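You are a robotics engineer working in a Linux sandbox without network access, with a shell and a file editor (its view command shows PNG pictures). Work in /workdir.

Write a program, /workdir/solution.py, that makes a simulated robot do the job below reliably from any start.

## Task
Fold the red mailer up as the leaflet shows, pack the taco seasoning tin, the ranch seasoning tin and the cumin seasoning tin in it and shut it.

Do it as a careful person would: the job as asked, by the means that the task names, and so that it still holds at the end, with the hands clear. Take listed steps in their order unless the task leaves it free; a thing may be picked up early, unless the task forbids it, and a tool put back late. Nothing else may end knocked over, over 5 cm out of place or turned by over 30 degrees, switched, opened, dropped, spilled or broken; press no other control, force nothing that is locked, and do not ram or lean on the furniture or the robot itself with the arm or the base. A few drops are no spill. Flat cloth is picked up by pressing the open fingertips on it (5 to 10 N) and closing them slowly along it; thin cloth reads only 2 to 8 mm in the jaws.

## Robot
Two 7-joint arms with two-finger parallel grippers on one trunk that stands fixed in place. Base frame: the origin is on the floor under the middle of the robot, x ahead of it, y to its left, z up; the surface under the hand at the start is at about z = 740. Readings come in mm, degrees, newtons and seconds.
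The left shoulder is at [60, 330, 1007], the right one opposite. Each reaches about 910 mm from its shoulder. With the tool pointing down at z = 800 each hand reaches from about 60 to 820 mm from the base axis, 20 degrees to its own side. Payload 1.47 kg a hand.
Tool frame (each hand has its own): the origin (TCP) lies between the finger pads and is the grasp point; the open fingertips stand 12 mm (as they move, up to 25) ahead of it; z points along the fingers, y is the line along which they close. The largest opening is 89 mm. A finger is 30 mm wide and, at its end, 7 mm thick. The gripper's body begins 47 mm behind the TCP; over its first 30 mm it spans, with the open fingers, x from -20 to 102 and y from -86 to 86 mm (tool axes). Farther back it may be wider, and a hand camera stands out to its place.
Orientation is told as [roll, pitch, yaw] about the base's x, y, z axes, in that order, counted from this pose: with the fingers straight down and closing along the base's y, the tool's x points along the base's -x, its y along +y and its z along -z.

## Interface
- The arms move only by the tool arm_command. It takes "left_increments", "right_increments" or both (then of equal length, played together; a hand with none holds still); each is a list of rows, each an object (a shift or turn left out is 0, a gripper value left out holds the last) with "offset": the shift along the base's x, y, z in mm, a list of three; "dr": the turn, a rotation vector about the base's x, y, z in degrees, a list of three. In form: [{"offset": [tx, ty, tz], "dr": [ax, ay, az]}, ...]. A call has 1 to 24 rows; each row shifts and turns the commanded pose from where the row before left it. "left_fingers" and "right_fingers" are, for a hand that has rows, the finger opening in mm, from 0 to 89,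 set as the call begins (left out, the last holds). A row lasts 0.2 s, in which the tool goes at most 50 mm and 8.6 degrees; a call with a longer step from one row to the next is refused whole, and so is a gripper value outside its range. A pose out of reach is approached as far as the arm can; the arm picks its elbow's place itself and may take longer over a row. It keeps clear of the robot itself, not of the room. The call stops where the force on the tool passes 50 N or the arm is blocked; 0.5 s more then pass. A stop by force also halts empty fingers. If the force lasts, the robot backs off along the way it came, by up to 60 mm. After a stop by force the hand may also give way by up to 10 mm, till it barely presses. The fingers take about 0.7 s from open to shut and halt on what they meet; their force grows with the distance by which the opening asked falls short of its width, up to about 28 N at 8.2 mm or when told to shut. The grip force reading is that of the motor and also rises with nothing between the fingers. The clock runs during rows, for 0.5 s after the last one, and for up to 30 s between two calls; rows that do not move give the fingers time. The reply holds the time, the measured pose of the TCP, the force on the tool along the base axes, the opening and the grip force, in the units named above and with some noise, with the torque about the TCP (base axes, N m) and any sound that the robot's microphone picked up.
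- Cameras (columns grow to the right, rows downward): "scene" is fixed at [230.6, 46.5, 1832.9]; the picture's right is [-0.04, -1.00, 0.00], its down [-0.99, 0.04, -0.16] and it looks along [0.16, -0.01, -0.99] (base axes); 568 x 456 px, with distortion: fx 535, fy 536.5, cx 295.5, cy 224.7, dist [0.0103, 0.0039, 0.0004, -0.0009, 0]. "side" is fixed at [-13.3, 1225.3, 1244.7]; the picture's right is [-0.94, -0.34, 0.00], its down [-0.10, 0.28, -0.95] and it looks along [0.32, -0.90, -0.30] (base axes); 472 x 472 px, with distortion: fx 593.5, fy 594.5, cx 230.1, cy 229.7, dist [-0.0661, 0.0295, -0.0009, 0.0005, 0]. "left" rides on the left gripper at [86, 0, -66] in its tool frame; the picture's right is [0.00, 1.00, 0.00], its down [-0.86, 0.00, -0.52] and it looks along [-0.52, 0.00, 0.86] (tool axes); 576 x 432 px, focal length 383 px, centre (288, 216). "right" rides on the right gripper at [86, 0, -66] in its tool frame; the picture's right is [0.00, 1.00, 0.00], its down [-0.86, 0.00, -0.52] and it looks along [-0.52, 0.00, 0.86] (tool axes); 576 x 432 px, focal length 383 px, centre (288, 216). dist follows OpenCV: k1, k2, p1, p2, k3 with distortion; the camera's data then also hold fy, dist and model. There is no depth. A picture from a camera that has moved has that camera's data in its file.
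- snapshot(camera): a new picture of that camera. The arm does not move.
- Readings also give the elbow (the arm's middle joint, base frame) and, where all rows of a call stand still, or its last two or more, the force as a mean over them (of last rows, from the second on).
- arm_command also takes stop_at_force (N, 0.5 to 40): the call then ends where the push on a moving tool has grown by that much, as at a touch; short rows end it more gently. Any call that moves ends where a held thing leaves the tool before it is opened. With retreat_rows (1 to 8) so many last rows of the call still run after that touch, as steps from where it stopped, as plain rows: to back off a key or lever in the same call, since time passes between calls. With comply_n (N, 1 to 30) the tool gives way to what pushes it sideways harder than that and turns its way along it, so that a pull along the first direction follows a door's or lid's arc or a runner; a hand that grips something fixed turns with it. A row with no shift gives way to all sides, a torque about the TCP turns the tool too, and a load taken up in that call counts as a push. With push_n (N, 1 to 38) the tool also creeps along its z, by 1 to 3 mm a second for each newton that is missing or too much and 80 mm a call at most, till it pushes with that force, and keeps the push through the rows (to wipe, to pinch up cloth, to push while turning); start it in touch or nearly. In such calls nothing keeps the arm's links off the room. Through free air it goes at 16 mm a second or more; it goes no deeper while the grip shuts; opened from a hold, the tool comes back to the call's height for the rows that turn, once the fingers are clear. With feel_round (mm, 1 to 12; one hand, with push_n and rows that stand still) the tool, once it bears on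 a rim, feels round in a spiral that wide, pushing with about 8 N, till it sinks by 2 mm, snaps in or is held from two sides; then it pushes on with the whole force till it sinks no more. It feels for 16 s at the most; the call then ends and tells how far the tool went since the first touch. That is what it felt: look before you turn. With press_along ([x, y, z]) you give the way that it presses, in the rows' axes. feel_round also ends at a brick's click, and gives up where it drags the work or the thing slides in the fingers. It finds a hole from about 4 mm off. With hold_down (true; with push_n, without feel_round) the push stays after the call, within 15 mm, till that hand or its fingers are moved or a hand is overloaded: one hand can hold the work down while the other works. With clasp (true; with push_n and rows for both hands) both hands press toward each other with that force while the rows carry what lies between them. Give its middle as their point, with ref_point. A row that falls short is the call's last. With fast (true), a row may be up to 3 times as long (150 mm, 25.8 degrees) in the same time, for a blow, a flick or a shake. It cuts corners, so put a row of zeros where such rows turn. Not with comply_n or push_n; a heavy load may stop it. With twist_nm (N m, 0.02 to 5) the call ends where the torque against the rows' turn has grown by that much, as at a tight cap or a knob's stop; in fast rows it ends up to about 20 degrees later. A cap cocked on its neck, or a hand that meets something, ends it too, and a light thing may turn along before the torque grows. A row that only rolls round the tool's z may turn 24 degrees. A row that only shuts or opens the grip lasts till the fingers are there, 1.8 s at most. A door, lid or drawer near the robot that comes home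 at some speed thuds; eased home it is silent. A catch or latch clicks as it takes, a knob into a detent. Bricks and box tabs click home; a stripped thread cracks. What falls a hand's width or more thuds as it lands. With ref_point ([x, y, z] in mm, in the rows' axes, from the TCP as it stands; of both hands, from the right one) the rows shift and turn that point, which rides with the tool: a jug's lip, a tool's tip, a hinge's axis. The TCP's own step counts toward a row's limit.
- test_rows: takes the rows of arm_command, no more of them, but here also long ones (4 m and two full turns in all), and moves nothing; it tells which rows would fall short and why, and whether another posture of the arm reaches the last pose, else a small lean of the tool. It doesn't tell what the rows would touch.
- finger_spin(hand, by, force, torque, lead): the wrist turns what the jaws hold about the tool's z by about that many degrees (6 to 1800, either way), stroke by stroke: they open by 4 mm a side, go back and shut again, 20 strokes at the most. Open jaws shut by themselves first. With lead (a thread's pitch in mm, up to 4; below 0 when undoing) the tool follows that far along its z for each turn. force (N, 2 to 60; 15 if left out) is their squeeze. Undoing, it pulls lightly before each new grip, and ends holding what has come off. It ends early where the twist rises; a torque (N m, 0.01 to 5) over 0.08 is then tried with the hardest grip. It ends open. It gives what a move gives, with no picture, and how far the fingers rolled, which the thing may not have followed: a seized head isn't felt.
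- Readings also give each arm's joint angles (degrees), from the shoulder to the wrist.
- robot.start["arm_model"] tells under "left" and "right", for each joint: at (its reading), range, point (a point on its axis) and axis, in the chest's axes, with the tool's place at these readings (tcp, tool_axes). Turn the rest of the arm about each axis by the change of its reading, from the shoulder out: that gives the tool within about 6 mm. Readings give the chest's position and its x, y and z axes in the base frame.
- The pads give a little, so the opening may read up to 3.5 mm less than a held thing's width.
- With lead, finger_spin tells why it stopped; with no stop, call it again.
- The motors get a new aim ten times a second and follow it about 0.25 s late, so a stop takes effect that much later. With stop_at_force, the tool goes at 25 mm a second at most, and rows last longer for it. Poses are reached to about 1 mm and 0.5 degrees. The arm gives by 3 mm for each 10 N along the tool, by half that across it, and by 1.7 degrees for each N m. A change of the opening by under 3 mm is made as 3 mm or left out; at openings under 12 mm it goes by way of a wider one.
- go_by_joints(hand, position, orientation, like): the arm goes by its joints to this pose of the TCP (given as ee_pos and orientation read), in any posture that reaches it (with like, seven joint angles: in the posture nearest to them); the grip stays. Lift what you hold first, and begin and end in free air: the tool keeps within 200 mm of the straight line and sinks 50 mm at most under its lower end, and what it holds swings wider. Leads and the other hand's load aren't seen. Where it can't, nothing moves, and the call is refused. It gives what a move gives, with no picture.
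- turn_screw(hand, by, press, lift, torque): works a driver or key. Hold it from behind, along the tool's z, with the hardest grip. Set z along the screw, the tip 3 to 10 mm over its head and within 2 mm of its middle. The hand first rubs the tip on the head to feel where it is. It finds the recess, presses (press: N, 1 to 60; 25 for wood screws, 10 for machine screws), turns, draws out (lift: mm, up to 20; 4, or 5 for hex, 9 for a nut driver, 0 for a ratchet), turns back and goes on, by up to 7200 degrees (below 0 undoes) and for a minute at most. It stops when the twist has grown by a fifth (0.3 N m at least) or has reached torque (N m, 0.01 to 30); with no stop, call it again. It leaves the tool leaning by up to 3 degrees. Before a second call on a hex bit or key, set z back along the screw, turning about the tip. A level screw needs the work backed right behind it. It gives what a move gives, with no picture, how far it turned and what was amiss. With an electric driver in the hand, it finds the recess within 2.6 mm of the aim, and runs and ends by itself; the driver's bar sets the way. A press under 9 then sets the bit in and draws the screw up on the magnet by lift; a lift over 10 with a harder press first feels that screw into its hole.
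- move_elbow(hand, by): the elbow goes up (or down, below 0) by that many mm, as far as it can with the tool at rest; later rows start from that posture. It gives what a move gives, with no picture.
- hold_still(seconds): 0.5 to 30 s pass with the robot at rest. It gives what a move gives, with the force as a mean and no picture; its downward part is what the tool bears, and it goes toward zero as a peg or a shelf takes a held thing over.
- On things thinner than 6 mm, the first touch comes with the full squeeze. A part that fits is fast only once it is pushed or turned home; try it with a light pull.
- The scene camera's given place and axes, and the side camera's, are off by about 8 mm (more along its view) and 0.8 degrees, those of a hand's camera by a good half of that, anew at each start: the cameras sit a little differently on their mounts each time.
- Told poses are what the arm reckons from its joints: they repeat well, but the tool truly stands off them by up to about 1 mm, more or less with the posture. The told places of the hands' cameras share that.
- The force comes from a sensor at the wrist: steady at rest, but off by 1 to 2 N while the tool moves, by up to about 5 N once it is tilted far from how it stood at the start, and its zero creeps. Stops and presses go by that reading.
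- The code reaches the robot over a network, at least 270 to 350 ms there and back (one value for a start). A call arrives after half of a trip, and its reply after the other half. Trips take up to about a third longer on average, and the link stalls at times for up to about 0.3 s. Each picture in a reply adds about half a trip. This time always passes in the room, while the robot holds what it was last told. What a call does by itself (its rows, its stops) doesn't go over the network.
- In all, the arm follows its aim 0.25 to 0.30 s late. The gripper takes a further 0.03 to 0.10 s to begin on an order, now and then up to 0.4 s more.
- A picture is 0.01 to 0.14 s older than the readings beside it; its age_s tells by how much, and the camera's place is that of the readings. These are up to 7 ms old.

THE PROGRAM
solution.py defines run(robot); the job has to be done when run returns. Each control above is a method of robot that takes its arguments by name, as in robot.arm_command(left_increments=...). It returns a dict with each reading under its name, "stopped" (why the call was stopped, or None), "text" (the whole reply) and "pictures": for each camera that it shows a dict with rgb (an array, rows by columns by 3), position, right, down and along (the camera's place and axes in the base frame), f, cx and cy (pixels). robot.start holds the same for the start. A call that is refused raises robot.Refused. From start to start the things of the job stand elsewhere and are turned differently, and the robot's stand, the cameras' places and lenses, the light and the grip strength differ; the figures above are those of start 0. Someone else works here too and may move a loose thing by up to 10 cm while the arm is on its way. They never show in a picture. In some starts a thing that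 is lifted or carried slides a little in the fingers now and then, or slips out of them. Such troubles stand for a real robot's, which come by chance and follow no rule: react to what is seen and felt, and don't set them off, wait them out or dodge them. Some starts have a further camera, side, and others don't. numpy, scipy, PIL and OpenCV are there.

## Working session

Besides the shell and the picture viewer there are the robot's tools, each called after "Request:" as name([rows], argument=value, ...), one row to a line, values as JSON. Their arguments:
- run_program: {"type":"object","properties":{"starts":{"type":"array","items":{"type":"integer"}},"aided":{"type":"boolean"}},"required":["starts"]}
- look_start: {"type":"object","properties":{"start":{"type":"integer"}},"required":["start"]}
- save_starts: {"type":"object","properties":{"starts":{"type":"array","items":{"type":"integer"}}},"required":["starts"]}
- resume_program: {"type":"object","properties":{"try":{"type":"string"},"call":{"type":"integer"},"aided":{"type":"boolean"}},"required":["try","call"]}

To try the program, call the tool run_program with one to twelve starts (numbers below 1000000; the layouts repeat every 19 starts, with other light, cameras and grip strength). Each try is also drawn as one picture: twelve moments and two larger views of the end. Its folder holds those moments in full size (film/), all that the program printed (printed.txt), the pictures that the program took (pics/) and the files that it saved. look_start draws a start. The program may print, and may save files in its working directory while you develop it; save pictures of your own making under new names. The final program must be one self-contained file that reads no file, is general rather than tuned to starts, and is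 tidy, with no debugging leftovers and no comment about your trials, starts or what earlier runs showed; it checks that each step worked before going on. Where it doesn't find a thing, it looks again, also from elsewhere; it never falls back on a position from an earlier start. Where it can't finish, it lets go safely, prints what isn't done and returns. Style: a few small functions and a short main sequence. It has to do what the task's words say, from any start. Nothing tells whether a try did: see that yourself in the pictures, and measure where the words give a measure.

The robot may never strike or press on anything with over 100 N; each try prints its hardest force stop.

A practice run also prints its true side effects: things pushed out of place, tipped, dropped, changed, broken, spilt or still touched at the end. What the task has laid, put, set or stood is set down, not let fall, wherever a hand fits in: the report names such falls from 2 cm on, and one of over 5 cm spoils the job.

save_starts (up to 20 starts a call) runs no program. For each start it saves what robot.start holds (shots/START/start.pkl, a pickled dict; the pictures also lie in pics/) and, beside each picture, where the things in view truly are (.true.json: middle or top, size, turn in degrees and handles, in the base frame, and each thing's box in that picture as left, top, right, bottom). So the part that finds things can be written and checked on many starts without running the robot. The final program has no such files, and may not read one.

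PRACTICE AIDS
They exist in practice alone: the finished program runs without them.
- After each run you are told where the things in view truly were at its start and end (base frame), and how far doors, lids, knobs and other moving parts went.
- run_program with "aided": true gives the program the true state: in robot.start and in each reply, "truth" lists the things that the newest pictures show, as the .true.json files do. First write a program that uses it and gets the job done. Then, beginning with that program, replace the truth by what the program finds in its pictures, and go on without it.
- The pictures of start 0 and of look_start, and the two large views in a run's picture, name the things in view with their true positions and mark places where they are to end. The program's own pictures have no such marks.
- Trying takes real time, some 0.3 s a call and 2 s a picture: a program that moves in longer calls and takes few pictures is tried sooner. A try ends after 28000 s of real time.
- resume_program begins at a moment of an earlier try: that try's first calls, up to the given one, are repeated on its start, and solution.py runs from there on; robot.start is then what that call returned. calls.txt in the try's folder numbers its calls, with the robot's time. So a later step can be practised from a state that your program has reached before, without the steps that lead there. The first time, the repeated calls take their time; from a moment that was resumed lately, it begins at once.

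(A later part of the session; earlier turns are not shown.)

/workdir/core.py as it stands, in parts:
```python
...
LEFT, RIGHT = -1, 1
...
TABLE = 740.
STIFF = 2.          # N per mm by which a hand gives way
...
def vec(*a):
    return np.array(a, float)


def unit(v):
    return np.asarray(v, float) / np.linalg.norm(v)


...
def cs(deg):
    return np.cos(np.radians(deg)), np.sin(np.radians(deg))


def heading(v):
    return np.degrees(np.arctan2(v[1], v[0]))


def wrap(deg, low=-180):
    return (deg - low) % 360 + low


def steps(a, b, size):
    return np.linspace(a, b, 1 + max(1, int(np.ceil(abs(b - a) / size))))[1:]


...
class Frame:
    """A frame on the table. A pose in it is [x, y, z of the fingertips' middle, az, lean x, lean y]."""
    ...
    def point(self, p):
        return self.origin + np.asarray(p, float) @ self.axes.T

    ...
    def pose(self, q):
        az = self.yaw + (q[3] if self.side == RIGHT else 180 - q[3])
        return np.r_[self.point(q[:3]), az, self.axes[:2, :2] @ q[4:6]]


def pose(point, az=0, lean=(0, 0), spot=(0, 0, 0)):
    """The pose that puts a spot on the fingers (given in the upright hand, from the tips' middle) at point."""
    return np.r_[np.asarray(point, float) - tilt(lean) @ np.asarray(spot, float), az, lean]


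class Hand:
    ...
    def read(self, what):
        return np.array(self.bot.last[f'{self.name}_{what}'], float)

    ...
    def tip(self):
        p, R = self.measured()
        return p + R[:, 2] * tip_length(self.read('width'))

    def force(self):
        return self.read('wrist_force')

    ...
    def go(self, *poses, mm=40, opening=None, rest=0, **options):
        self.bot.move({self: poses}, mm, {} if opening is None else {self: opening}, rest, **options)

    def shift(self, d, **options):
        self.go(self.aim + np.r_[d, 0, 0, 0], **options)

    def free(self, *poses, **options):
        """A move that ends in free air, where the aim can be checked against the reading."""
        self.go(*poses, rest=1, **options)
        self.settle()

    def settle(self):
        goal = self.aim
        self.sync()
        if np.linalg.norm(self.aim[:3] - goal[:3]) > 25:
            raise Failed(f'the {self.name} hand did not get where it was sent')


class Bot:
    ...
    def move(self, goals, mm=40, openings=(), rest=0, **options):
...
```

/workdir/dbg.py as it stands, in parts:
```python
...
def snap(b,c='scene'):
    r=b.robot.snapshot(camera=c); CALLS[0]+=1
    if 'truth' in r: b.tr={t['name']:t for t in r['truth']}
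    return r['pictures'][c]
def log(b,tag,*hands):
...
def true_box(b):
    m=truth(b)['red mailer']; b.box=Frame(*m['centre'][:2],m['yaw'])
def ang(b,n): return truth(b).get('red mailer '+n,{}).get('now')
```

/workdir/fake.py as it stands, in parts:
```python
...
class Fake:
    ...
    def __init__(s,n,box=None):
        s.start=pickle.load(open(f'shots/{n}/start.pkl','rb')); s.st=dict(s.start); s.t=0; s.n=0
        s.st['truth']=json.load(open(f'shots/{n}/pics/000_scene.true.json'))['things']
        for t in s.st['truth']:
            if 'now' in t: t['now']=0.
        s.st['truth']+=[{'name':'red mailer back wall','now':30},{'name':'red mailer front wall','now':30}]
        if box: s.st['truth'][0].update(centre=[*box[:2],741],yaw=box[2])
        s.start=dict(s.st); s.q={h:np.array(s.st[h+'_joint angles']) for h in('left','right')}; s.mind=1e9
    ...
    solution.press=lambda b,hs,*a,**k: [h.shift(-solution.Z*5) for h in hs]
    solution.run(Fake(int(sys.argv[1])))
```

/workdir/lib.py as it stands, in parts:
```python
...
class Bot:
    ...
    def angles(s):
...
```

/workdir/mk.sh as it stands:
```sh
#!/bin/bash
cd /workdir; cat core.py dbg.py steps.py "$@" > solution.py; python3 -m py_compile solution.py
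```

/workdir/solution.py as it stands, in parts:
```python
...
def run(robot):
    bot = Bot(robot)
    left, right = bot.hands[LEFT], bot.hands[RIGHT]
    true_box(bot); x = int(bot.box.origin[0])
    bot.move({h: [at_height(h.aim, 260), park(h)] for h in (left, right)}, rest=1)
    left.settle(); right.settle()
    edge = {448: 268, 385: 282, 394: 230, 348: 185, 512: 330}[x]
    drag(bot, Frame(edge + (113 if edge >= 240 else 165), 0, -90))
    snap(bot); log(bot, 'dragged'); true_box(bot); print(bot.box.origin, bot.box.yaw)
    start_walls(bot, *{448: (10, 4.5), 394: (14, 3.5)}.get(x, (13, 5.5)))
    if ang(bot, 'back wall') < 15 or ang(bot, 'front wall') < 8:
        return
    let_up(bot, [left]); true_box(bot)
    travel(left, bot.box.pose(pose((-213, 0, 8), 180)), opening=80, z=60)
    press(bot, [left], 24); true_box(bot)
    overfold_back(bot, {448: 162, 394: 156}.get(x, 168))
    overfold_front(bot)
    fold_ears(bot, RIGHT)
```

View /workdir/start0/pics/000_scene.png

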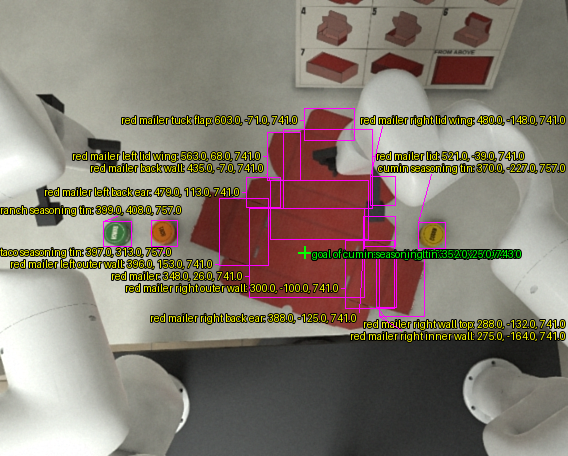

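```bash
cd /workdir
cat > steps.py <<'E'


HINGE = 1.5
HALF_V, WALL = 61.5, 63.
PAD = 15.5          # half the width of a finger


def park(hand):
    return np.r_[380, -330 * hand.side, TABLE + 260, -90 * hand.side, 0, 0]


def raised(q, dz):
    return q + vec(0, 0, dz, 0, 0, 0)


def moved(q, d):
    return q + np.r_[d, 0, 0, 0]


def at_height(q, z):
    return raised(q, max(0, TABLE + z - q[2]))


def travel(hand, q, z=120, opening=None, via=()):
    hand.free(at_height(hand.aim, z), *via, at_height(q, z), raised(q, 8), opening=opening)
    hand.free(q, mm=10)


def press(bot, hands, newton, gap=5):
    """Bear on the card that lies gap below the fingertips."""
    zero = {h: h.force() for h in hands}
    out = {h: unit((h.aim[:3] - h.shoulder) * [1, 1, 0]) for h in hands}
    bot.move({h: [raised(h.aim, -gap), moved(h.aim, -Z * gap - (Z + .3 * out[h]) * newton / STIFF * .9)] for h in hands}, 4, rest=1)
    for _ in range(3):
        miss = {h: h.force() - zero[h] - Z * newton for h in hands}
        if all(np.abs(m).max() < 3 for m in miss.values()):
            break
        bot.move({h: [moved(h.aim, (miss[h] + .3 * miss[h][2] * out[h]) / STIFF)] for h in hands}, 4, rest=1)
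    log(bot, 'press', *hands)


def let_up(bot, hands, height=30):
    bot.move({h: [np.r_[h.tip(), h.aim[3:]], np.r_[h.tip() + Z * 4, h.aim[3:]], np.r_[h.tip() + Z * height, h.aim[3:]]] for h in hands}, 15, rest=1)
    for h in hands:
        h.settle()


def drag(bot, goal):
    box, hands = bot.box, list(bot.hands.values())
    middle = vec(0, 25, 0)
    angle = wrap(goal.yaw - box.yaw)

    def spot(hand, t):
        az = -90 * hand.side + angle * (t - .5)
        centre = box.point(middle) * (1 - t) + goal.point(middle) * t
        return np.r_[centre + 130 * vec(*cs(az), 0), az + 30 * hand.side, 0, 0]
    bot.move({h: [at_height(h.aim, 50), raised(spot(h, 0), 50), raised(spot(h, 0), 8)] for h in hands}, openings={h: 0 for h in hands}, rest=2)
    for h in hands:
        h.settle()
    bot.move({h: [raised(spot(h, 0), 8)] for h in hands}, rest=1)
    press(bot, hands, 7)
    n = max(abs(angle) / 4, np.linalg.norm(goal.origin - box.origin) / 12, 2)
    bot.move({h: [h.aim + spot(h, t) - spot(h, 0) for t in steps(0, 1.2, 1 / n)] for h in hands}, rest=1)
    let_up(bot, hands, 50)


def peel(hand, holder, f, edge, hinge, newton, angles):
    """Lift a flat panel by friction: push the fingers' narrow side on its edge and take that along the hinge's arc."""
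    edge, hinge = vec(*edge, HINGE), vec(*hinge, HINGE)
    push, radius = unit(hinge - edge), np.linalg.norm(hinge - edge)
    travel(hand, f.pose(pose(edge - push * 6 + Z * 2.5, heading(-push), spot=push * PAD)), opening=0, z=70)
    zero, n = hand.force(), f.axes @ push
    hand.shift(-Z * 5, mm=3, rest=1)
    ahead, back = 6 + newton / STIFF, newton / 2 / STIFF
    for _ in range(4):
        hand.bot.move({hand: [moved(hand.aim, n * ahead + Z * ((hand.force() - zero)[2] - 1.5) / STIFF)], holder: [moved(holder.aim, -n * back)]}, 4, rest=2)
        log(hand.bot, 'push', hand, holder)
        ahead, back = (newton + .4 * max(0, (hand.force() - zero)[2]) + (hand.force() - zero) @ n) / STIFF, 0
        if ahead < .6 and (hand.force() - zero)[2] < 4:
            break
    start = hand.aim

    def place(a):
        c, s = cs(a)
        return (Z * s - n * c) * (radius - newton / STIFF * 1.2) - (Z * c + n * s) * HINGE
    for a0, a1 in zip([0] + angles, angles):
        hand.go(*[moved(start, place(a) - place(0)) for a in steps(a0, a1, np.degrees((3 if a0 == 0 else 8) / radius))])
        log(hand.bot, f'lift{a1}', hand, holder)
    held = (hand.force() - zero) @ n < -1.5
    hand.free(moved(hand.aim, -n * (radius * (1 - cs(angles[-1])[0]) + 20)), mm=14)
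    holder.shift(n * newton / 2 / STIFF)
    log(hand.bot, f'peeled {held}', hand, holder)
    return held


def wall_pose(f, hinge, out, radius, angle, az, lean=(0, 0), half=9, overlap=14):
    """The fingers on the underside of a panel that turns about hinge and lies flat toward out."""
    c, s = cs(angle)
    along, under = out * c + Z * s, out * s - Z * c
    if angle < 90:
        return f.pose(pose(hinge + along * radius + under * HINGE, az, lean, -out * half + Z * overlap))
    return f.pose(pose(hinge + along * (radius - overlap) + under * HINGE, az, lean, -out * (half if half == PAD else 7)))


def hold(bot, side, spot, az, lean=0, opening=70, newton=26, z=70):
    hand, out = bot.hands[side], vec(*cs(az), 0)
    travel(hand, bot.box.pose(pose((*spot, 8), az, out[:2] * lean, out * PAD * (lean > 0))), opening=opening, z=z)
    press(bot, [hand], newton)
    true_box(bot)


def raise_walls(bot, n1=10, n2=13):
    holder, hand = bot.hands[LEFT], bot.hands[RIGHT]
    hold(bot, LEFT, (0, 84), 90, opening=80)
    peel(hand, holder, bot.box, (30, -124.5), (30, HALF_V), n1, [3, 12, 25, 40, 55])
    if ang(bot, 'back wall') < 12:
        return False
    hand.free(bot.box.pose(pose((100, -170, 120), 270)))
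    let_up(bot, [holder], 70)
    log(bot, 'free')
    true_box(bot)
    hold(bot, LEFT, (15, 2), 158, 24)
    for _ in range(3):
        if peel(hand, holder, bot.box, (40, -124.5), (40, -HALF_V), n2, [5, 20, 48]):
            break
        true_box(bot)
    if ang(bot, 'front wall') < 12:
        return False
    true_box(bot); f = bot.box
    front = lambda a: wall_pose(f, vec(70, -HALF_V, HINGE), -Y, WALL, a, 270, half=PAD, overlap=np.interp(a, [15, 50], [14, 11]))
    hand.free(moved(front(15), f.axes @ vec(0, -8, 0)))
    for a0, a1 in ((15, 50), (50, 105)):
        hand.go(*map(front, steps(a0, a1, 8)), mm=15)
        log(bot, f'front{a1}', hand, holder)
    hand.go(*map(front, steps(105, 45, 15)), mm=20)
    hand.free(moved(hand.aim, f.axes @ vec(0, -15, 0)), f.pose(pose((200, -130, 90), 290)), f.pose(pose((240, 100, 150), 0)))
    back = lambda a: wall_pose(f, vec(115, HALF_V, HINGE), Y, 178, a, 0, half=12, overlap=np.interp(a, [20, 60], [26, 16]))
    hand.free(moved(back(18), f.axes @ vec(60, 12, 60)), moved(back(18), f.axes @ vec(0, 12, 0)))
    log(bot, 'behind', hand)
    for a0, a1 in ((18, 45), (45, 70), (70, 92)):
        hand.go(*map(back, steps(a0, a1, 5)))
        log(bot, f'back{a1}', hand, holder)
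    return True


def overfold_back(bot, most=162):
    f, hand = bot.box, bot.hands[RIGHT]
    hinge = vec(115, HALF_V, HINGE)
    for a0, a1 in ((92, 120), (120, 140)):
        hand.go(*[wall_pose(f, hinge, Y, 178, a, 0, half=12, overlap=16) for a in steps(a0, a1, 6)])
        log(bot, f'back{a1}', hand)
    hand.go(*[wall_pose(f, vec(u, HALF_V, HINGE), Y, r, a, 0) for u, r, a in ((80, 150, 146), (70, 100, 149), (70, 64, 150), (70, 64, most))], mm=15, rest=1)
    snap(bot); log(bot, 'back max', hand)
    hand.go(*[wall_pose(f, vec(70, HALF_V, HINGE), Y, 64, a, 0) for a in steps(most, 140, 8)], mm=15)
    hand.go(*[wall_pose(f, vec(u, HALF_V, HINGE), Y, r, a, 0) for u, r, a in ((80, 150, 140), (115, 178, 138))], *[wall_pose(f, hinge, Y, 178, a, 0, half=12) for a in steps(138, 66, 6)], mm=20)
    hand.free(f.pose(pose((260, 140, 160), 0)), f.pose(pose((260, -120, 120), 0)))
    log(bot, 'back set', hand)


def overfold_front(bot, most=168):
    f, hand = bot.box, bot.hands[RIGHT]
    front = lambda a: wall_pose(f, vec(40, -HALF_V, HINGE), -Y, WALL, a, 0, half=12, overlap=12)
    hand.free(f.pose(pose((40, -140, 100), 0)), moved(front(40), f.axes @ vec(0, -10, 0)))
    for a0, a1 in ((40, 100), (100, most)):
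        hand.go(*map(front, steps(a0, a1, 8)), mm=15, rest=a1 == most)
        log(bot, f'front{a1}', hand)
    hand.go(*map(front, steps(most, 72, 12)), mm=20)
    hand.free(raised(hand.aim, 50))
    log(bot, 'front set', hand)


def run(robot):
    bot = Bot(robot)
    left, right = bot.hands[LEFT], bot.hands[RIGHT]
    true_box(bot); x = int(bot.box.origin[0])
    bot.move({h: [at_height(h.aim, 260), park(h)] for h in (left, right)}, rest=1)
    left.settle(); right.settle()
    edge = {448: 268, 385: 282, 394: 230, 348: 185, 512: 330}[x]
    goal = Frame(edge + (113 if edge >= 290 else 165), 0, -90)
    for _ in range(3):
        if np.linalg.norm(goal.origin - bot.box.origin) < 15 and abs(wrap(goal.yaw - bot.box.yaw)) < 3:
            break
        drag(bot, goal)
        snap(bot); true_box(bot); print(bot.box.origin, bot.box.yaw)
    if not raise_walls(bot, *{448: (10, 13), 394: (8, 12)}.get(x, (12, 14))):
        return
    let_up(bot, [left], 40)
    hold(bot, LEFT, (-213, 0), 180, opening=80, newton=24, z=60)
    overfold_back(bot, {448: 162, 394: 156}.get(x, 168))
    overfold_front(bot)
    snap(bot)
E
./mk.sh; sed -i "s/if box: s.st/if box: s.st/; s/solution.run(Fake(int(sys.argv\[1\])))/solution.run(Fake(int(sys.argv[1]),eval(sys.argv[2]) if len(sys.argv)>2 else None))/" fake.py; sed -i 's/512: 330}\[x\]/512: 330, 350: 185, 433: 268}[x]/' steps.py; ./mk.sh; python3 fake.py 0 "(350,0,-90)"; echo; echo; python3 fake.py 11 "(433,0,-90)"
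```

```text
push 30; push 32; push 34; push 35; lift3 37; lift12 39; lift25 41; lift40 43; lift55 45; peeled False 49; free 53; push 67; push 68; push 70; push 72; lift5 73; lift20 75;    TEXT arms 142 [[230, 324, 1251], [320, 113, 985], [369, 35, 903]] [[77, -303, 1303], [212, -103, 1048], [255, -40, 951]]
lift48 76; peeled False 79; push 86; push 88; push 89; push 91; lift5 92; lift20 94;    TEXT arms 142 [[230, 324, 1251], [320, 113, 985], [369, 35, 903]] [[76, -303, 1303], [212, -103, 1048], [255, -40, 951]]
lift48 96; peeled False 98; push 105; push 107; push 108; push 110; lift5 112; lift20 113;    TEXT arms 142 [[230, 324, 1251], [320, 113, 985], [369, 35, 903]] [[76, -303, 1303], [212, -103, 1048], [255, -40, 951]]
lift48 115; peeled False 118; front50 121; front105 123; behind 138; back45 140; back70 142; back92 144; back120 153; back140 155; back max 159; back set 169; front100 175; front168 178; front set 182; 

push 30; push 32; push 34; push 35; lift3 37; lift12 39; lift25 41;    TEXT arms 145 [[271, 269, 1208], [469, 61, 1005], [514, 0, 908]] [[97, -304, 1301], [306, -85, 1122], [358, -30, 1025]]
lift40 43;    TEXT arms 130 [[271, 269, 1208], [469, 61, 1005], [514, 0, 908]] [[99, -295, 1300], [336, -81, 1154], [392, -30, 1057]]
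lift55 45;    TEXT arms 137 [[271, 269, 1208], [469, 61, 1005], [514, 0, 908]] [[98, -375, 1299], [258, -98, 1154], [293, -30, 1057]]
peeled False 49; free 53; push 67; push 68; push 70;    TEXT arms 149 [[239, 290, 1242], [395, 96, 994], [452, 35, 903]] [[90, -221, 1282], [257, -81, 1007], [321, -40, 910]]
push 72;    TEXT arms 148 [[239, 290, 1242], [395, 96, 994], [452, 35, 903]] [[90, -227, 1285], [258, -83, 1012], [321, -40, 915]]
lift5 73;    TEXT arms 145 [[239, 290, 1242], [395, 96, 994], [452, 35, 903]] [[92, -242, 1290], [264, -86, 1026], [324, -40, 929]]
lift20 75;    TEXT arms 136 [[239, 290, 1242], [395, 96, 994], [452, 35, 903]] [[95, -258, 1294], [280, -89, 1048], [338, -40, 951]]
lift48 76;    TEXT arms 146 [[239, 290, 1242], [395, 96, 994], [452, 35, 903]] [[93, -288, 1300], [249, -99, 1048], [297, -40, 951]]
peeled False 79; push 86; push 88; push 89;    TEXT arms 149 [[239, 290, 1242], [395, 96, 994], [452, 35, 903]] [[90, -221, 1282], [257, -81, 1007], [321, -40, 910]]
push 91;    TEXT arms 148 [[239, 290, 1242], [395, 96, 994], [452, 35, 903]] [[90, -226, 1284], [258, -82, 1012], [321, -40, 915]]
lift5 92;    TEXT arms 145 [[239, 290, 1242], [395, 96, 994], [452, 35, 903]] [[91, -242, 1290], [263, -86, 1026], [324, -40, 929]]
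lift20 94;    TEXT arms 136 [[239, 290, 1242], [395, 96, 994], [452, 35, 903]] [[94, -258, 1294], [280, -89, 1048], [338, -40, 951]]
lift48 96;    TEXT arms 146 [[239, 290, 1242], [395, 96, 994], [452, 35, 903]] [[93, -288, 1300], [249, -99, 1048], [297, -40, 951]]
peeled False 98; push 105; push 107; push 108;    TEXT arms 149 [[239, 290, 1242], [395, 96, 994], [452, 35, 903]] [[89, -220, 1282], [257, -81, 1007], [321, -40, 910]]
push 110;    TEXT arms 148 [[239, 290, 1242], [395, 96, 994], [452, 35, 903]] [[89, -226, 1284], [258, -82, 1012], [321, -40, 915]]
lift5 112;    TEXT arms 145 [[239, 290, 1242], [395, 96, 994], [452, 35, 903]] [[91, -241, 1289], [263, -86, 1026], [324, -40, 929]]
lift20 113;    TEXT arms 136 [[239, 290, 1242], [395, 96, 994], [452, 35, 903]] [[94, -258, 1294], [279, -89, 1048], [338, -40, 951]]
lift48 115;    TEXT arms 146 [[239, 290, 1242], [395, 96, 994], [452, 35, 903]] [[93, -288, 1300], [249, -99, 1048], [297, -40, 951]]
peeled False 118; front50 121;    TEXT arms 147 [[240, 290, 1240], [398, 96, 993], [455, 35, 903]] [[100, -276, 1297], [307, -115, 1063], [368, -70, 966]]
front105 123; behind 138; back45 140; back70 142; back92 144; back120 153; back140 155; back max 159; back set 169; front100 175; front168 178; front set 182; 
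```

```bash
cd /workdir; python3 - <<'E'
s=open('steps.py').read()
s=s.replace("""    hand.free(moved(hand.aim, -n * (radius * (1 - cs(angles[-1])[0]) + 20)), mm=14)
""","""    low = .55 * angles[-1]
    back = [moved(start, place(a) - place(0)) for a in steps(angles[-1], low, np.degrees(12 / radius))]
    hand.free(*back, moved(back[-1], -n * (radius * (1 - cs(low)[0]) + 20)), mm=14)
""").replace("[3, 12, 25, 40, 55]","[3, 12, 25, 50]")
open('steps.py','w').write(s)
E
./mk.sh; python3 fake.py 0 "(350,0,-90)" | tail -c 300
```

```text
46 [[230, 324, 1251], [320, 113, 985], [369, 35, 903]] [[73, -302, 1303], [180, -106, 1031], [216, -40, 934]]
peeled False 118; front50 121; front105 123; behind 138; back45 140; back70 142; back92 144; back120 153; back140 155; back max 159; back set 169; front100 175; front168 178; front set 182; 
```

Request:
run_program(starts=[11,0,1], aided=true)

```text
start 11: the program crashed; ended at 37 s after 15 calls; force stops 0; side effects: kit box back is still touched; picture: runs/023_start11/film.png
truly, at the start (base frame, mm): red mailer middle [448.0, 17.0, 741.0], turned -97.0 degrees; taco seasoning tin middle [744.0, 251.0, 757.0], turned -36.0 degrees; red mailer inside top [452.0, 16.0, 743.0], turned -97.0 degrees; ranch seasoning tin middle [614.0, 229.0, 757.0], turned -119.0 degrees; cumin seasoning tin middle [521.0, -308.0, 757.0], turned 75.0 degrees; red mailer right wall top middle [427.0, -152.0, 741.0], turned to 0.0 degrees (shut 90.0, open 0.0); red mailer right inner wall middle [423.0, -186.0, 741.0], turned to 0.0 degrees (shut 90.0, open 0.0); red mailer right outer wall middle [431.0, -117.0, 741.0], turned to 0.0 degrees (shut 90.0, open 0.0); red mailer right back ear middle [523.0, -121.0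, 741.0], turned to 0.0 degrees (shut 90.0, open 0.0); red mailer right front ear middle [341.0, -99.0, 741.0], turned to -0.0 degrees (shut 90.0, open 0.0); red mailer right lid wing middle [618.0, -120.0, 741.0], turned to 0.0 degrees (shut 90.0, open 0.0); red mailer back wall middle [540.0, 6.0, 741.0], turned to -0.0 degrees (shut 90.0, open 0.0); red mailer front wall middle [355.0, 28.0, 741.0], turned to 0.0 degrees (shut 90.0, open 0.0); red mailer lid middle [631.0, -5.0, 741.0], turned to -0.0 degrees (shut 90.0, open 0.0); red mailer left outer wall middle [464.0, 151.0, 741.0], turned to 0.0 degrees (shut 90.0, open 0.0); red mailer left back ear middle [554.0, 132.0, 741.0], turned to 0.0 degrees (shut 90.0, open 0.0)
truly, at the end (base frame, mm): red mailer middle [435.0, 1.0, 742.0], turned -91.0 degrees; taco seasoning tin middle [744.0, 251.0, 757.0], turned -36.0 degrees; red mailer inside top [439.0, 1.0, 743.0], turned -91.0 degrees; ranch seasoning tin middle [614.0, 229.0, 757.0], turned -119.0 degrees; cumin seasoning tin middle [521.0, -308.0, 757.0], turned 75.0 degrees; red mailer back wall middle [529.0, -1.0, 741.0], turned to 0.0 degrees (shut 90.0, open 0.0); red mailer right front ear middle [341.0, -124.0, 742.0], turned to 0.0 degrees (shut 90.0, open 0.0); red mailer front wall middle [343.0, 3.0, 742.0], turned to 0.0 degrees (shut 90.0, open 0.0); red mailer lid middle [620.0, -3.0, 741.0], turned to 0.0 degrees (shut 90.0, open 0.0); red mailer right outer wall middle [433.0, -134.0, 742.0], turned to 0.0 degrees (shut 90.0, open 0.0); red mailer left back ear middle [530.0, 126.0, 742.0], turned to 0.1 degrees (shut 90.0, open 0.0); red mailer right back ear middle [524.0, -128.0, 742.0], turned to 0.0 degrees (shut 90.0, open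 0.0); red mailer right wall top middle [432.0, -169.0, 742.0], turned to 0.3 degrees (shut 90.0, open 0.0); red mailer left lid wing middle [623.0, 113.0, 742.0], turned to 0.0 degrees (shut 90.0, open 0.0); red mailer right lid wing middle [618.0, -118.0, 742.0], turned to 0.0 degrees (shut 90.0, open 0.0); red mailer left outer wall middle [438.0, 136.0, 742.0], turned to 0.0 degrees (shut 90.0, open 0.0)
truly, parts that move: red mailer right wall top turns from 90 (shut) to 0 (open) degrees: 0 at the start, 0 to 0.3 on the way, 0.3 at the end; red mailer right inner wall turns from 90 (shut) to 0 (open) degrees: 0 at the start, 0 to 0 on the way, -0 at the end; red mailer right outer wall turns from 90 (shut) to 0 (open) degrees: 0 at the start, 0 to 0 on the way, 0 at the end; red mailer right back ear turns from 90 (shut) to 0 (open) degrees: 0 at the start, 0 to 0 on the way, 0 at the end; red mailer right front ear turns from 90 (shut) to 0 (open) degrees: -0 at the start, -0 to -0 on the way, 0 at the end; red mailer right lid wing turns from 90 (shut) to 0 (open) degrees: 0 at the start, 0 to 0 on the way, 0 at the end; red mailer back wall turns from 90 (shut) to 0 (open) degrees: -0 at the start, -0 to -0 on the way, 0 at the end; red mailer front wall turns from 90 (shut) to 0 (open) degrees: 0 at the start, 0 to 0 on the way, 0 at the end
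5 15s press L(-130.0,17.5,2.6)F(-0.3,-1.4,6.8) R(130.6,33.3,3.1)F(1.1,-0.1,5.4)
[435.   1. 740.] -91.0
13 30s press L(-0.5,84.5,2.3)F(-1.6,-0.7,24.3)
   TEXT right hand out of reach, approached as far as the arm can: row 13 (row 13: the arm would meet the other arm; short by 4.0 mm and 5.0 degrees)
Traceback (most recent call last):
  File "solution.py", line 401, in run
    if not raise_walls(bot, *{448: (10, 13), 394: (8, 12)}.get(x, (12, 14))):
           ~~~~~~~~~~~^^^^^^^^^^^^^^^^^^^^^^^^^^^^^^^^^^^^^^^^^^^^^^^^^^^^^^
  File "solution.py", line 331, in raise_walls
    peel(hand, holder, bot.box, (30, -124.5), (30, HALF_V), n1, [3, 12, 25, 50])
    ~~~~^^^^^^^^^^^^^^^^^^^^^^^^^^^^^^^^^^^^^^^^^^^^^^^^^^^^^^^^^^^^^^^^^^^^^^^^
  File "solution.py", line 285, in peel
    travel(hand, f.pose(pose(edge - push * 6 + Z * 2.5, heading(-push), spot=push * PAD)), opening=0, z=70)
    ~~~~~~^^^^^^^^^^^^^^^^^^^^^^^^^^^^^^^^^^^^^^^^^^^^^^^^^^^^^^^^^^^^^^^^^^^^^^^^^^^^^^^^^^^^^^^^^^^^^^^^^
  File "solution.py", line 239, in travel
    hand.free(at_height(hand.aim, z), *via, at_height(q, z), raised(q, 8), opening=opening)
    ~~~~~~~~~^^^^^^^^^^^^^^^^^^^^^^^^^^^^^^^^^^^^^^^^^^^^^^^^^^^^^^^^^^^^^^^^^^^^^^^^^^^^^^
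  File "solution.py", line 144, in free
    self.settle()
    ~~~~~~~~~~~^^
  File "solution.py", line 150, in settle
    raise Failed(f'the {self.name} hand did not get where it was sent')
<run_path>.Failed: the right hand did not get where it was sent

start 0: the program ran to its end; ended at 133 s after 72 calls; force stops 1, the hardest at 50 N; side effects: kit box is still touched; kit box front is still touched; picture: runs/023_start0/film.png
truly, at the start (base frame, mm): red mailer middle [348.0, 26.0, 741.0], turned -111.0 degrees; taco seasoning tin middle [397.0, 313.0, 757.0], turned -162.0 degrees; red mailer inside top [352.0, 25.0, 743.0], turned -111.0 degrees; ranch seasoning tin middle [399.0, 408.0, 757.0], turned 171.0 degrees; cumin seasoning tin middle [370.0, -227.0, 757.0], turned -20.0 degrees; red mailer back wall middle [435.0, -7.0, 741.0], turned to -0.0 degrees (shut 90.0, open 0.0); red mailer lid middle [521.0, -39.0, 741.0], turned to -0.0 degrees (shut 90.0, open 0.0); red mailer right lid wing middle [480.0, -148.0, 741.0], turned to 0.0 degrees (shut 90.0, open 0.0); red mailer right back ear middle [388.0, -125.0, 741.0], turned to 0.0 degrees (shut 90.0, open 0.0); red mailer tuck flap middle [603.0, -71.0, 741.0], turned to -0.0 degrees (shut 90.0, open 0.0); red mailer right outer wall middle [300.0, -100.0, 741.0], turned to 0.0 degrees (shut 90.0, open 0.0); red mailer left lid wing middle [563.0, 68.0, 741.0], turned to 0.0 degrees (shut 90.0, open 0.0); red mailer left back ear middle [479.0, 113.0, 741.0], turned to 0.0 degrees (shut 90.0, open 0.0); red mailer right wall top middle [288.0, -132.0, 741.0], turned to 0.0 degrees (shut 90.0, open 0.0); red mailer right inner wall middle [275.0, -164.0, 741.0],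 turned to 0.0 degrees (shut 90.0, open 0.0); red mailer left outer wall middle [396.0, 153.0, 741.0], turned to 0.0 degrees (shut 90.0, open 0.0)
truly, at the end (base frame, mm): red mailer middle [405.0, 10.0, 741.0], turned -82.0 degrees; taco seasoning tin middle [397.0, 313.0, 757.0], turned -162.0 degrees; red mailer inside top [409.0, 10.0, 743.0], turned -82.0 degrees; ranch seasoning tin middle [399.0, 408.0, 757.0], turned 171.0 degrees; cumin seasoning tin middle [459.0, -248.0, 757.0], turned -33.0 degrees; red mailer front wall middle [313.0, -2.0, 741.0], turned to 0.0 degrees (shut 90.0, open 0.0); red mailer right front ear middle [331.0, -129.0, 742.0], turned to 0.0 degrees (shut 90.0, open 0.0); red mailer right outer wall middle [423.0, -124.0, 742.0], turned to 0.0 degrees (shut 90.0, open 0.0); red mailer back wall middle [496.0, 22.0, 750.0], turned to 15.1 degrees (shut 90.0, open 0.0); red mailer left front ear middle [297.0, 124.0, 742.0], turned to 0.0 degrees (shut 90.0, open 0.0); red mailer right wall top middle [427.0, -159.0, 742.0], turned to 0.1 degrees (shut 90.0, open 0.0); red mailer left outer wall middle [387.0, 144.0, 741.0], turned to 0.0 degrees (shut 90.0, open 0.0); red mailer right back ear middle [511.0, -105.0, 749.0], turned to 0.1 degrees (shut 90.0, open 0.0); red mailer right inner wall middle [432.0, -193.0, 742.0], turned to 0.0 degrees (shut 90.0, open 0.0); red mailer left wall top middle [383.0, 178.0, 742.0], turned to 0.1 degrees (shut 90.0, open 0.0); red mailer left back ear middle [478.0, 148.0, 749.0], turned to 0.1 degrees (shut 90.0, open 0.0)
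truly, parts that move: red mailer back wall turns from 90 (shut) to 0 (open) degrees: -0 at the start, -0 to 47.5 on the way, 15.1 at the end; red mailer lid turns from 90 (shut) to 0 (open) degrees: -0 at the start, -0.4 to 0.2 on the way, -0.4 at the end; red mailer right lid wing turns from 90 (shut) to 0 (open) degrees: 0 at the start, 0 to 0.1 on the way, 0.1 at the end; red mailer right back ear turns from 90 (shut) to 0 (open) degrees: 0 at the start, 0 to 0.1 on the way, 0.1 at the end; red mailer tuck flap turns from 90 (shut) to 0 (open) degrees: -0 at the start, -0 to -0 on the way, -0 at the end; red mailer right outer wall turns from 90 (shut) to 0 (open) degrees: 0 at the start, 0 to 3 on the way, 0 at the end; red mailer left lid wing turns from 90 (shut) to 0 (open) degrees: 0 at the start, 0 to 0.1 on the way, 0.1 at the end; red mailer left back ear turns from 90 (shut) to 0 (open) degrees: 0 at the start, -0.1 to 0.1 on the way, 0.1 at the end
 after the stop); the commanded pose is now the measured one
41 86s push R(40.9,-137.3,0.5)F(0.2,0.2,-0.2) L(28.4,-0.2,8.7)F(-1.8,0.1,3.9) B=16 box[0 3 0]/0/t0
42 87s push R(40.0,-131.8,0.4)F(1.1,-5.3,4.6) L(28.4,-0.3,8.7)F(-0.4,1.2,3.5) B=16 box[0 7 0]/1/t0
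43 89s push R(41.3,-125.8,0.7)F(0.2,-3.1,-0.2) L(28.4,-0.4,8.7)F(-0.2,1.4,3.6) B=16 box[ 1 12  0]/1/t0
44 90s lift5 R(41.3,-125.6,5.2)F(0.5,-2.5,-1.4) L(28.4,-0.4,8.7)F(-0.2,1.7,3.2) B=16 F=4 box[ 1 13  1]/1/t0
45 92s lift20 R(40.5,-121.9,20.2)F(-0.0,-0.1,-0.3) L(28.5,-0.7,8.7)F(-0.1,1.1,3.9) B=15 box[ 1 13  0]/1/t0
46 93s lift48 R(40.8,-107.8,42.8)F(0.2,-0.3,-0.4) L(28.5,-0.7,8.6)F(-0.3,0.9,4.0) B=15 box[ 1 13  0]/1/t0
48 96s peeled False R(41.0,-146.6,25.6)F(-0.0,-0.1,-0.3) L(29.0,0.9,8.9)F(0.3,-0.9,4.9) B=15 box[ 1 13  0]/1/t0
52 103s push R(39.9,-134.6,0.4)F(0.8,-5.5,5.2) L(27.6,-14.0,8.7)F(-0.6,1.0,3.1) B=15 box[-1  4  0]/1/t0
53 104s push R(39.8,-128.4,1.3)F(0.6,-2.8,-0.7) L(27.7,-13.8,8.6)F(-0.5,1.3,2.9) B=15 box[-1 10  0]/1/t0
54 106s push R(39.3,-122.3,0.9)F(0.6,-2.9,0.2) L(27.5,-13.9,8.7)F(-0.7,1.0,3.0) B=15 box[-2 15  0]/2/t0
55 107s push R(39.8,-116.7,0.4)F(0.5,-3.3,1.1) L(27.8,-13.8,8.6)F(-0.4,1.3,2.9) B=15 box[-3 21  0]/3/t0
56 109s lift5 R(39.1,-115.4,5.3)F(-0.1,-0.2,-0.2) L(27.9,-14.0,8.6)F(-0.3,1.0,3.2) B=15 box[-3 21  0]/3/t0
57 110s lift20 R(38.9,-113.5,19.0)F(-0.1,-0.3,-0.6) L(27.9,-14.0,8.6)F(-0.2,0.9,3.2) B=15 box[-3 21  0]/3/t0
58 112s lift48 R(39.5,-99.3,42.0)F(-0.0,-0.2,-0.2) L(27.9,-14.0,8.6)F(-0.2,1.1,3.0) B=15 box[-3 21  0]/3/t0
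60 114s peeled False R(39.8,-137.5,24.9)F(0.1,-0.1,-0.1) L(28.2,-12.8,8.8)F(0.4,-0.7,4.6) B=15 box[-3 21  0]/3/t0
64 121s push R(40.5,-134.7,0.5)F(0.6,-3.4,1.9) L(28.6,-36.7,8.5)F(0.1,1.2,3.0) B=15 box[-1  4  0]/1/t0
65 123s push R(40.2,-129.4,0.4)F(0.9,-4.2,2.5) L(28.3,-36.4,8.5)F(-0.5,1.4,3.0) B=15 box[-1  8  0]/2/t0
66 124s push R(40.2,-123.0,0.5)F(0.2,-3.0,0.6) L(28.4,-36.5,8.5)F(-0.4,1.4,3.0) B=15 box[-2 15  0]/3/t0
67 126s push R(40.2,-117.5,0.3)F(0.6,-2.9,0.7) L(28.3,-36.5,8.5)F(-0.6,1.4,3.1) B=15 box[-4 19  0]/3/t0
68 127s lift5 R(39.5,-116.2,4.9)F(0.1,-0.1,-0.3) L(28.5,-36.8,8.5)F(-0.3,1.2,3.2) B=15 box[-4 20  0]/4/t0
69 129s lift20 R(39.8,-114.0,19.2)F(-0.0,-0.1,-0.5) L(28.5,-36.8,8.5)F(-0.2,1.1,3.3) B=15 box[-4 20  0]/4/t0
70 130s lift48 R(39.7,-99.7,41.4)F(0.0,0.0,-0.4) L(28.5,-36.8,8.5)F(-0.2,1.1,3.4) B=15 box[-4 20  0]/4/t0
72 133s peeled False R(39.5,-138.3,25.2)F(-0.2,0.1,-0.4) L(28.7,-35.8,8.8)F(0.2,-0.6,4.9) B=15 box[-4 20  0]/4/t0

start 1: the program ran to its end; ended at 137 s after 72 calls; force stops 2, the hardest at 50 N; side effects: kit box is still touched; kit box front is still touched; picture: runs/023_start1/film.png
truly, at the start (base frame, mm): red mailer middle [394.0, 101.0, 741.0], turned -98.0 degrees; taco seasoning tin middle [573.0, 354.0, 757.0], turned 45.0 degrees; red mailer inside top [398.0, 100.0, 743.0], turned -98.0 degrees; ranch seasoning tin middle [733.0, 273.0, 757.0], turned 158.0 degrees; cumin seasoning tin middle [562.0, -131.0, 757.0], turned 103.0 degrees; red mailer right back ear middle [466.0, -39.0, 741.0], turned to 0.0 degrees (shut 90.0, open 0.0); red mailer right outer wall middle [374.0, -33.0, 741.0], turned to 0.0 degrees (shut 90.0, open 0.0); red mailer right wall top middle [369.0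, -67.0, 741.0], turned to 0.0 degrees (shut 90.0, open 0.0); red mailer right lid wing middle [560.0, -41.0, 741.0], turned to 0.0 degrees (shut 90.0, open 0.0); red mailer right inner wall middle [364.0, -101.0, 741.0], turned to 0.0 degrees (shut 90.0, open 0.0); red mailer back wall middle [486.0, 87.0, 741.0], turned to -0.0 degrees (shut 90.0, open 0.0); red mailer lid middle [576.0, 74.0, 741.0], turned to -0.0 degrees (shut 90.0, open 0.0); red mailer right front ear middle [284.0, -12.0, 741.0], turned to -0.0 degrees (shut 90.0, open 0.0); red mailer left inner wall middle [424.0, 303.0, 741.0], turned to 0.0 degrees (shut 90.0, open 0.0); red mailer left wall top middle [419.0, 269.0, 741.0], turned to 0.0 degrees (shut 90.0, open 0.0); red mailer front wall middle [302.0, 114.0, 741.0], turned to 0.0 degrees (shut 90.0, open 0.0)
truly, at the end (base frame, mm): red mailer middle [445.0, 6.0, 741.0], turned -81.0 degrees; taco seasoning tin middle [573.0, 354.0, 757.0], turned 45.0 degrees; red mailer inside top [449.0, 7.0, 743.0], turned -81.0 degrees; ranch seasoning tin middle [733.0, 273.0, 757.0], turned 158.0 degrees; cumin seasoning tin middle [563.0, -162.0, 757.0], turned 86.0 degrees; red mailer front wall middle [354.0, -8.0, 741.0], turned to 0.0 degrees (shut 90.0, open 0.0); red mailer right front ear middle [375.0, -134.0, 742.0], turned to 0.0 degrees (shut 90.0, open 0.0); red mailer right outer wall middle [467.0, -127.0, 742.0], turned to 0.0 degrees (shut 90.0, open 0.0); red mailer back wall middle [536.0, 21.0, 750.0], turned to 15.1 degrees (shut 90.0, open 0.0); red mailer right wall top middle [472.0, -162.0, 742.0], turned to 0.5 degrees (shut 90.0, open 0.0); red mailer left front ear middle [335.0, 118.0, 742.0], turned to 0.1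 degrees (shut 90.0, open 0.0); red mailer left outer wall middle [424.0, 139.0, 741.0], turned to 0.0 degrees (shut 90.0, open 0.0); red mailer right back ear middle [555.0, -105.0, 750.0], turned to 0.8 degrees (shut 90.0, open 0.0); red mailer right inner wall middle [477.0, -196.0, 742.0], turned to -0.0 degrees (shut 90.0, open 0.0); red mailer left wall top middle [419.0, 174.0, 742.0], turned to 0.3 degrees (shut 90.0, open 0.0); red mailer left back ear middle [515.0, 146.0, 749.0], turned to 0.1 degrees (shut 90.0, open 0.0)
truly, parts that move: red mailer right back ear turns from 90 (shut) to 0 (open) degrees: 0 at the start, 0 to 0.8 on the way, 0.8 at the end; red mailer right outer wall turns from 90 (shut) to 0 (open) degrees: 0 at the start, 0 to 2.8 on the way, 0 at the end; red mailer right wall top turns from 90 (shut) to 0 (open) degrees: 0 at the start, 0 to 0.6 on the way, 0.5 at the end; red mailer right lid wing turns from 90 (shut) to 0 (open) degrees: 0 at the start, 0 to 0.1 on the way, 0.1 at the end; red mailer right inner wall turns from 90 (shut) to 0 (open) degrees: 0 at the start, 0 to 0 on the way, -0 at the end; red mailer back wall turns from 90 (shut) to 0 (open) degrees: -0 at the start, -0 to 47.8 on the way, 15.1 at the end; red mailer lid turns from 90 (shut) to 0 (open) degrees: -0 at the start, -0.3 to 0.2 on the way, -0.3 at the end; red mailer right front ear turns from 90 (shut) to 0 (open) degrees: -0 at the start, -0 to -0 on the way, 0 at the end
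8,-0.5,0.7) L(28.2,-2.5,8.6)F(-0.5,-1.9,2.3) B=15 F=1
41 88s push R(39.7,-134.5,0.2)F(1.5,-4.4,4.8) L(27.4,-1.8,8.6)F(0.0,1.0,2.8) B=15 box[1 5 0]/0/t0
42 89s push R(40.0,-129.1,0.8)F(0.2,-2.6,-0.2) L(27.4,-1.5,8.5)F(0.4,1.2,2.7) B=15 box[0 9 0]/1/t0
43 91s push R(39.9,-124.4,0.1)F(0.8,-2.5,1.0) L(27.6,-2.0,8.5)F(0.4,1.2,2.7) B=15 box[-1 14  0]/2/t0
44 92s lift5 R(39.7,-124.2,5.4)F(0.1,0.1,-0.4) L(27.5,-2.2,8.5)F(0.3,1.1,2.9) B=15 F=1 box[-1 14  0]/2/t0
45 94s lift20 R(40.1,-121.1,19.8)F(-0.0,-0.1,0.3) L(27.5,-2.2,8.5)F(0.0,1.0,3.0) B=15 F=1 box[-1 14  0]/2/t0
46 96s lift48 R(40.1,-106.5,42.0)F(0.1,-0.4,-0.3) L(27.5,-2.2,8.5)F(0.0,0.8,2.8) B=15 F=1 box[ 0 14  0]/2/t0
48 98s peeled False R(40.2,-145.6,25.1)F(0.2,-0.2,-0.1) L(28.1,-0.2,8.9)F(1.8,-0.5,4.1) B=15 F=1 box[ 0 14  0]/2/t0
52 105s push R(40.9,-135.4,0.1)F(1.4,-4.1,3.2) L(26.6,-17.3,8.6)F(-0.0,1.0,2.9) B=15 box[-1  4  0]/0/t0
53 107s push R(40.4,-130.1,0.1)F(1.0,-4.5,1.9) L(26.7,-17.1,8.6)F(0.2,1.4,2.8) B=15 box[-1  8  0]/1/t0
54 108s push R(40.3,-125.5,0.5)F(1.1,-2.3,-0.3) L(26.7,-17.2,8.6)F(0.0,1.6,2.7) B=15 box[-2 12  0]/2/t0
55 110s push R(39.6,-121.5,0.2)F(0.8,-4.0,2.4) L(26.7,-17.3,8.6)F(0.3,1.0,3.1) B=15 box[-3 16  0]/2/t0
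56 111s lift5 R(39.9,-120.5,4.3)F(-0.5,-1.7,-0.4) L(26.9,-17.0,8.6)F(0.6,1.5,2.8) B=15 F=2 box[-4 17  0]/2/t0
57 113s lift20 R(40.0,-117.8,19.4)F(-0.0,-0.3,-0.2) L(26.8,-17.0,8.5)F(0.7,1.3,3.0) B=15 F=1 box[-4 17  0]/2/t0
58 114s lift48 R(40.1,-103.0,42.1)F(-0.0,-0.3,0.0) L(26.8,-17.1,8.6)F(0.6,1.5,3.1) B=15 F=1 box[-4 17  0]/2/t0
60 117s peeled False R(39.7,-142.4,25.0)F(-0.1,-0.2,0.0) L(27.2,-15.7,8.5)F(0.6,0.2,3.9) B=15 F=1 box[-4 17  0]/2/t0
64 124s push R(40.1,-136.6,-0.1)F(1.2,-5.2,4.4) L(29.4,-35.2,8.6)F(0.5,1.7,2.6) B=15 box[0 2 0]/1/t0
65 126s push R(40.0,-130.3,0.7)F(0.5,-2.7,-0.7) L(29.5,-35.4,8.7)F(0.1,1.5,2.9) B=15 box[-1  8  0]/2/t0
66 127s push R(39.7,-124.7,0.2)F(0.2,-2.7,-0.5) L(29.7,-35.4,8.6)F(0.8,1.6,2.7) B=15 box[-2 13  0]/2/t0
67 129s push R(39.8,-120.7,0.1)F(1.0,-3.9,2.9) L(29.6,-35.4,8.6)F(0.4,1.5,2.6) B=15 box[-2 17  0]/3/t0
68 131s lift5 R(39.7,-119.6,4.7)F(0.3,-0.4,0.2) L(29.6,-35.6,8.6)F(0.6,1.3,2.8) B=15 box[-2 18  0]/3/t0
69 132s lift20 R(39.9,-117.2,18.1)F(-0.0,-0.3,0.0) L(29.6,-35.6,8.6)F(0.9,1.0,3.0) B=15 box[-2 18  0]/3/t0
70 134s lift48 R(40.2,-102.8,40.9)F(-0.0,-0.2,0.3) L(29.6,-35.7,8.6)F(0.7,0.8,2.9) B=15 box[-2 17  0]/3/t0
72 136s peeled False R(39.7,-141.2,24.6)F(0.1,-0.2,-0.1) L(30.3,-33.8,8.8)F(2.1,-0.2,4.2) B=15 box[-2 17  0]/3/t0
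```

```bash
cd /workdir; for s in 0 1; do head -42 runs/023_start$s/printed.txt | cut -c1-170 | grep -v "^4[3-9]\|^[5-9][0-9]"; echo; done
```

```text
5 15s press L(-128.4,1.4,3.0)F(-1.2,-2.1,8.1) R(127.4,48.9,3.3)F(1.4,-1.2,8.4)
[349.   1. 740.] -93.0
11 26s press L(-129.4,22.2,2.9)F(-0.3,-2.5,9.7) R(129.7,28.9,3.1)F(-0.3,-1.5,7.4)
[351.   0. 740.] -91.0
18 38s press L(0.3,83.9,2.3)F(-2.1,-1.3,25.1)
23 52s push R(30.2,-139.2,0.3)F(-0.4,-11.6,4.7) L(-0.3,84.0,2.5)F(-1.1,3.9,23.1)
24 53s push R(30.6,-138.9,0.3)F(-0.8,-12.6,3.0) L(-0.3,84.3,2.5)F(-1.0,4.1,22.9)
25 55s lift3 R(32.1,-137.4,8.6)F(1.1,-9.9,-0.5) L(-0.6,84.9,2.5)F(-0.9,5.0,22.6) B=2 box[1 1 3]/1/t2
26 56s lift12 R(32.1,-133.8,37.0)F(1.8,-9.8,0.2) L(-0.6,85.0,2.5)F(-0.9,5.3,22.5) B=10 F=4 Lo=1 box[ 1  2 11]/1/t10
27 58s lift25 R(31.7,-121.0,76.1)F(2.9,-11.2,2.9) L(-0.6,85.3,2.5)F(-0.9,5.6,22.4) B=21 F=8 Lo=2 Ro=2 box[ 1  6 23]/1/t21
28 61s lift50 R(30.0,-70.4,139.5)F(0.3,-3.5,1.1) L(-0.8,85.9,2.8)F(-0.8,6.3,22.4) B=48 F=8 Lo=3 Ro=2 box[ 1 22 46]/1/t48
30 65s peeled True R(30.8,-154.0,84.4)F(0.1,0.0,0.0) L(-0.2,84.9,2.4)F(-1.8,0.5,24.0) B=15 F=1 Lo=3 Ro=3 box[ 0  3 17]/1/t15
   TEXT stopped in row 5 (left hand): the held thing left the tool; the commanded pose is now the measured one
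32 68s free B=15 F=1 Lo=1 Ro=1 box[-3  3 17]/1/t15
36 78s press L(28.8,-3.3,8.4)F(-0.8,-1.7,25.6) B=16 box[ 0 -3  0]/0/t0
40 84s push R(40.0,-138.4,0.6)F(-0.0,-14.3,8.8) L(28.3,-1.5,8.1)F(-0.4,1.2,22.9) B=16
   TEXT stopped in row 3 (left hand): the force on the tool passed its limit at 50 N (the readings are from after the stop); the commanded pose is now the measured one
41 86s push R(40.9,-137.3,0.5)F(0.2,0.2,-0.2) L(28.4,-0.2,8.7)F(-1.8,0.1,3.9) B=16 box[0 3 0]/0/t0
42 87s push R(40.0,-131.8,0.4)F(1.1,-5.3,4.6) L(28.4,-0.3,8.7)F(-0.4,1.2,3.5) B=16 box[0 7 0]/1/t0

5 16s press L(-129.6,16.3,2.8)F(-0.5,-1.3,8.2) R(129.9,34.2,3.0)F(1.1,-0.1,5.6)
   TEXT stopped in row 9 (left hand): the force on the tool passed its limit at 50 N (the readings are from after the stop); the commanded pose is now the measured one
[398.  35. 740.] -93.0
11 26s press L(-129.4,22.0,2.7)F(-0.1,-1.1,5.4) R(130.3,28.2,2.7)F(2.2,-2.5,7.5)
[396.   1. 740.] -89.0
18 40s press L(0.7,84.0,2.2)F(-2.2,-1.6,23.8)
23 54s push R(29.4,-139.2,0.2)F(-0.7,-7.8,3.5) L(0.3,84.1,2.2)F(-1.6,2.1,22.9)
24 55s push R(29.6,-139.1,0.2)F(-0.7,-8.2,1.5) L(0.4,84.2,2.2)F(-1.8,2.2,23.1)
25 56s lift3 R(29.8,-138.7,9.2)F(-0.5,-7.1,-0.7) L(0.2,84.5,1.9)F(-1.5,2.4,22.5) B=3 box[1 0 3]/0/t3
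26 58s lift12 R(29.8,-134.8,37.9)F(0.3,-6.1,-0.2) L(0.2,84.6,1.9)F(-1.8,2.2,22.7) B=10 F=4 Lo=2 Ro=1 box[ 1  2 12]/0/t10
27 60s lift25 R(30.4,-121.9,77.3)F(0.3,-7.0,1.4) L(0.1,84.8,2.0)F(-1.3,2.7,22.2) B=22 F=6 Lo=3 Ro=2 box[ 1  5 24]/0/t22
28 63s lift50 R(29.5,-72.3,140.4)F(0.9,-2.5,0.5) L(-0.2,85.6,2.4)F(-1.5,4.5,22.2) B=48 F=6 Lo=3 Ro=2 box[ 0 22 46]/0/t48
30 68s peeled True R(29.8,-155.8,85.7)F(0.1,-0.1,-0.1) L(0.6,84.8,2.0)F(-1.9,-0.4,23.4) B=16 F=1 Lo=3 Ro=3 box[ 1  3 17]/0/t15
   TEXT stopped in row 5 (left hand): the held thing left the tool; the commanded pose is now the measured one
32 71s free B=16 F=1 Lo=1 Ro=1 box[ 4  3 17]/0/t16
36 80s press L(27.6,-3.4,8.2)F(-0.2,-2.4,25.1) B=15 F=1 box[ 0 -2  0]/1/t0
   TEXT stopped in row 4 (right hand): the force on the tool passed its limit at 50 N (the readings are from after the stop); the commanded pose is now the measured one
40 86s push R(40.3,-139.3,0.1)F(0.8,-0.5,0.7) L(28.2,-2.5,8.6)F(-0.5,-1.9,2.3) B=15 F=1
41 88s push R(39.7,-134.5,0.2)F(1.5,-4.4,4.8) L(27.4,-1.8,8.6)F(0.0,1.0,2.8) B=15 box[1 5 0]/0/t0
42 89s push R(40.0,-129.1,0.8)F(0.2,-2.6,-0.2) L(27.4,-1.5,8.5)F(0.4,1.2,2.7) B=15 box[0 9 0]/1/t0
```

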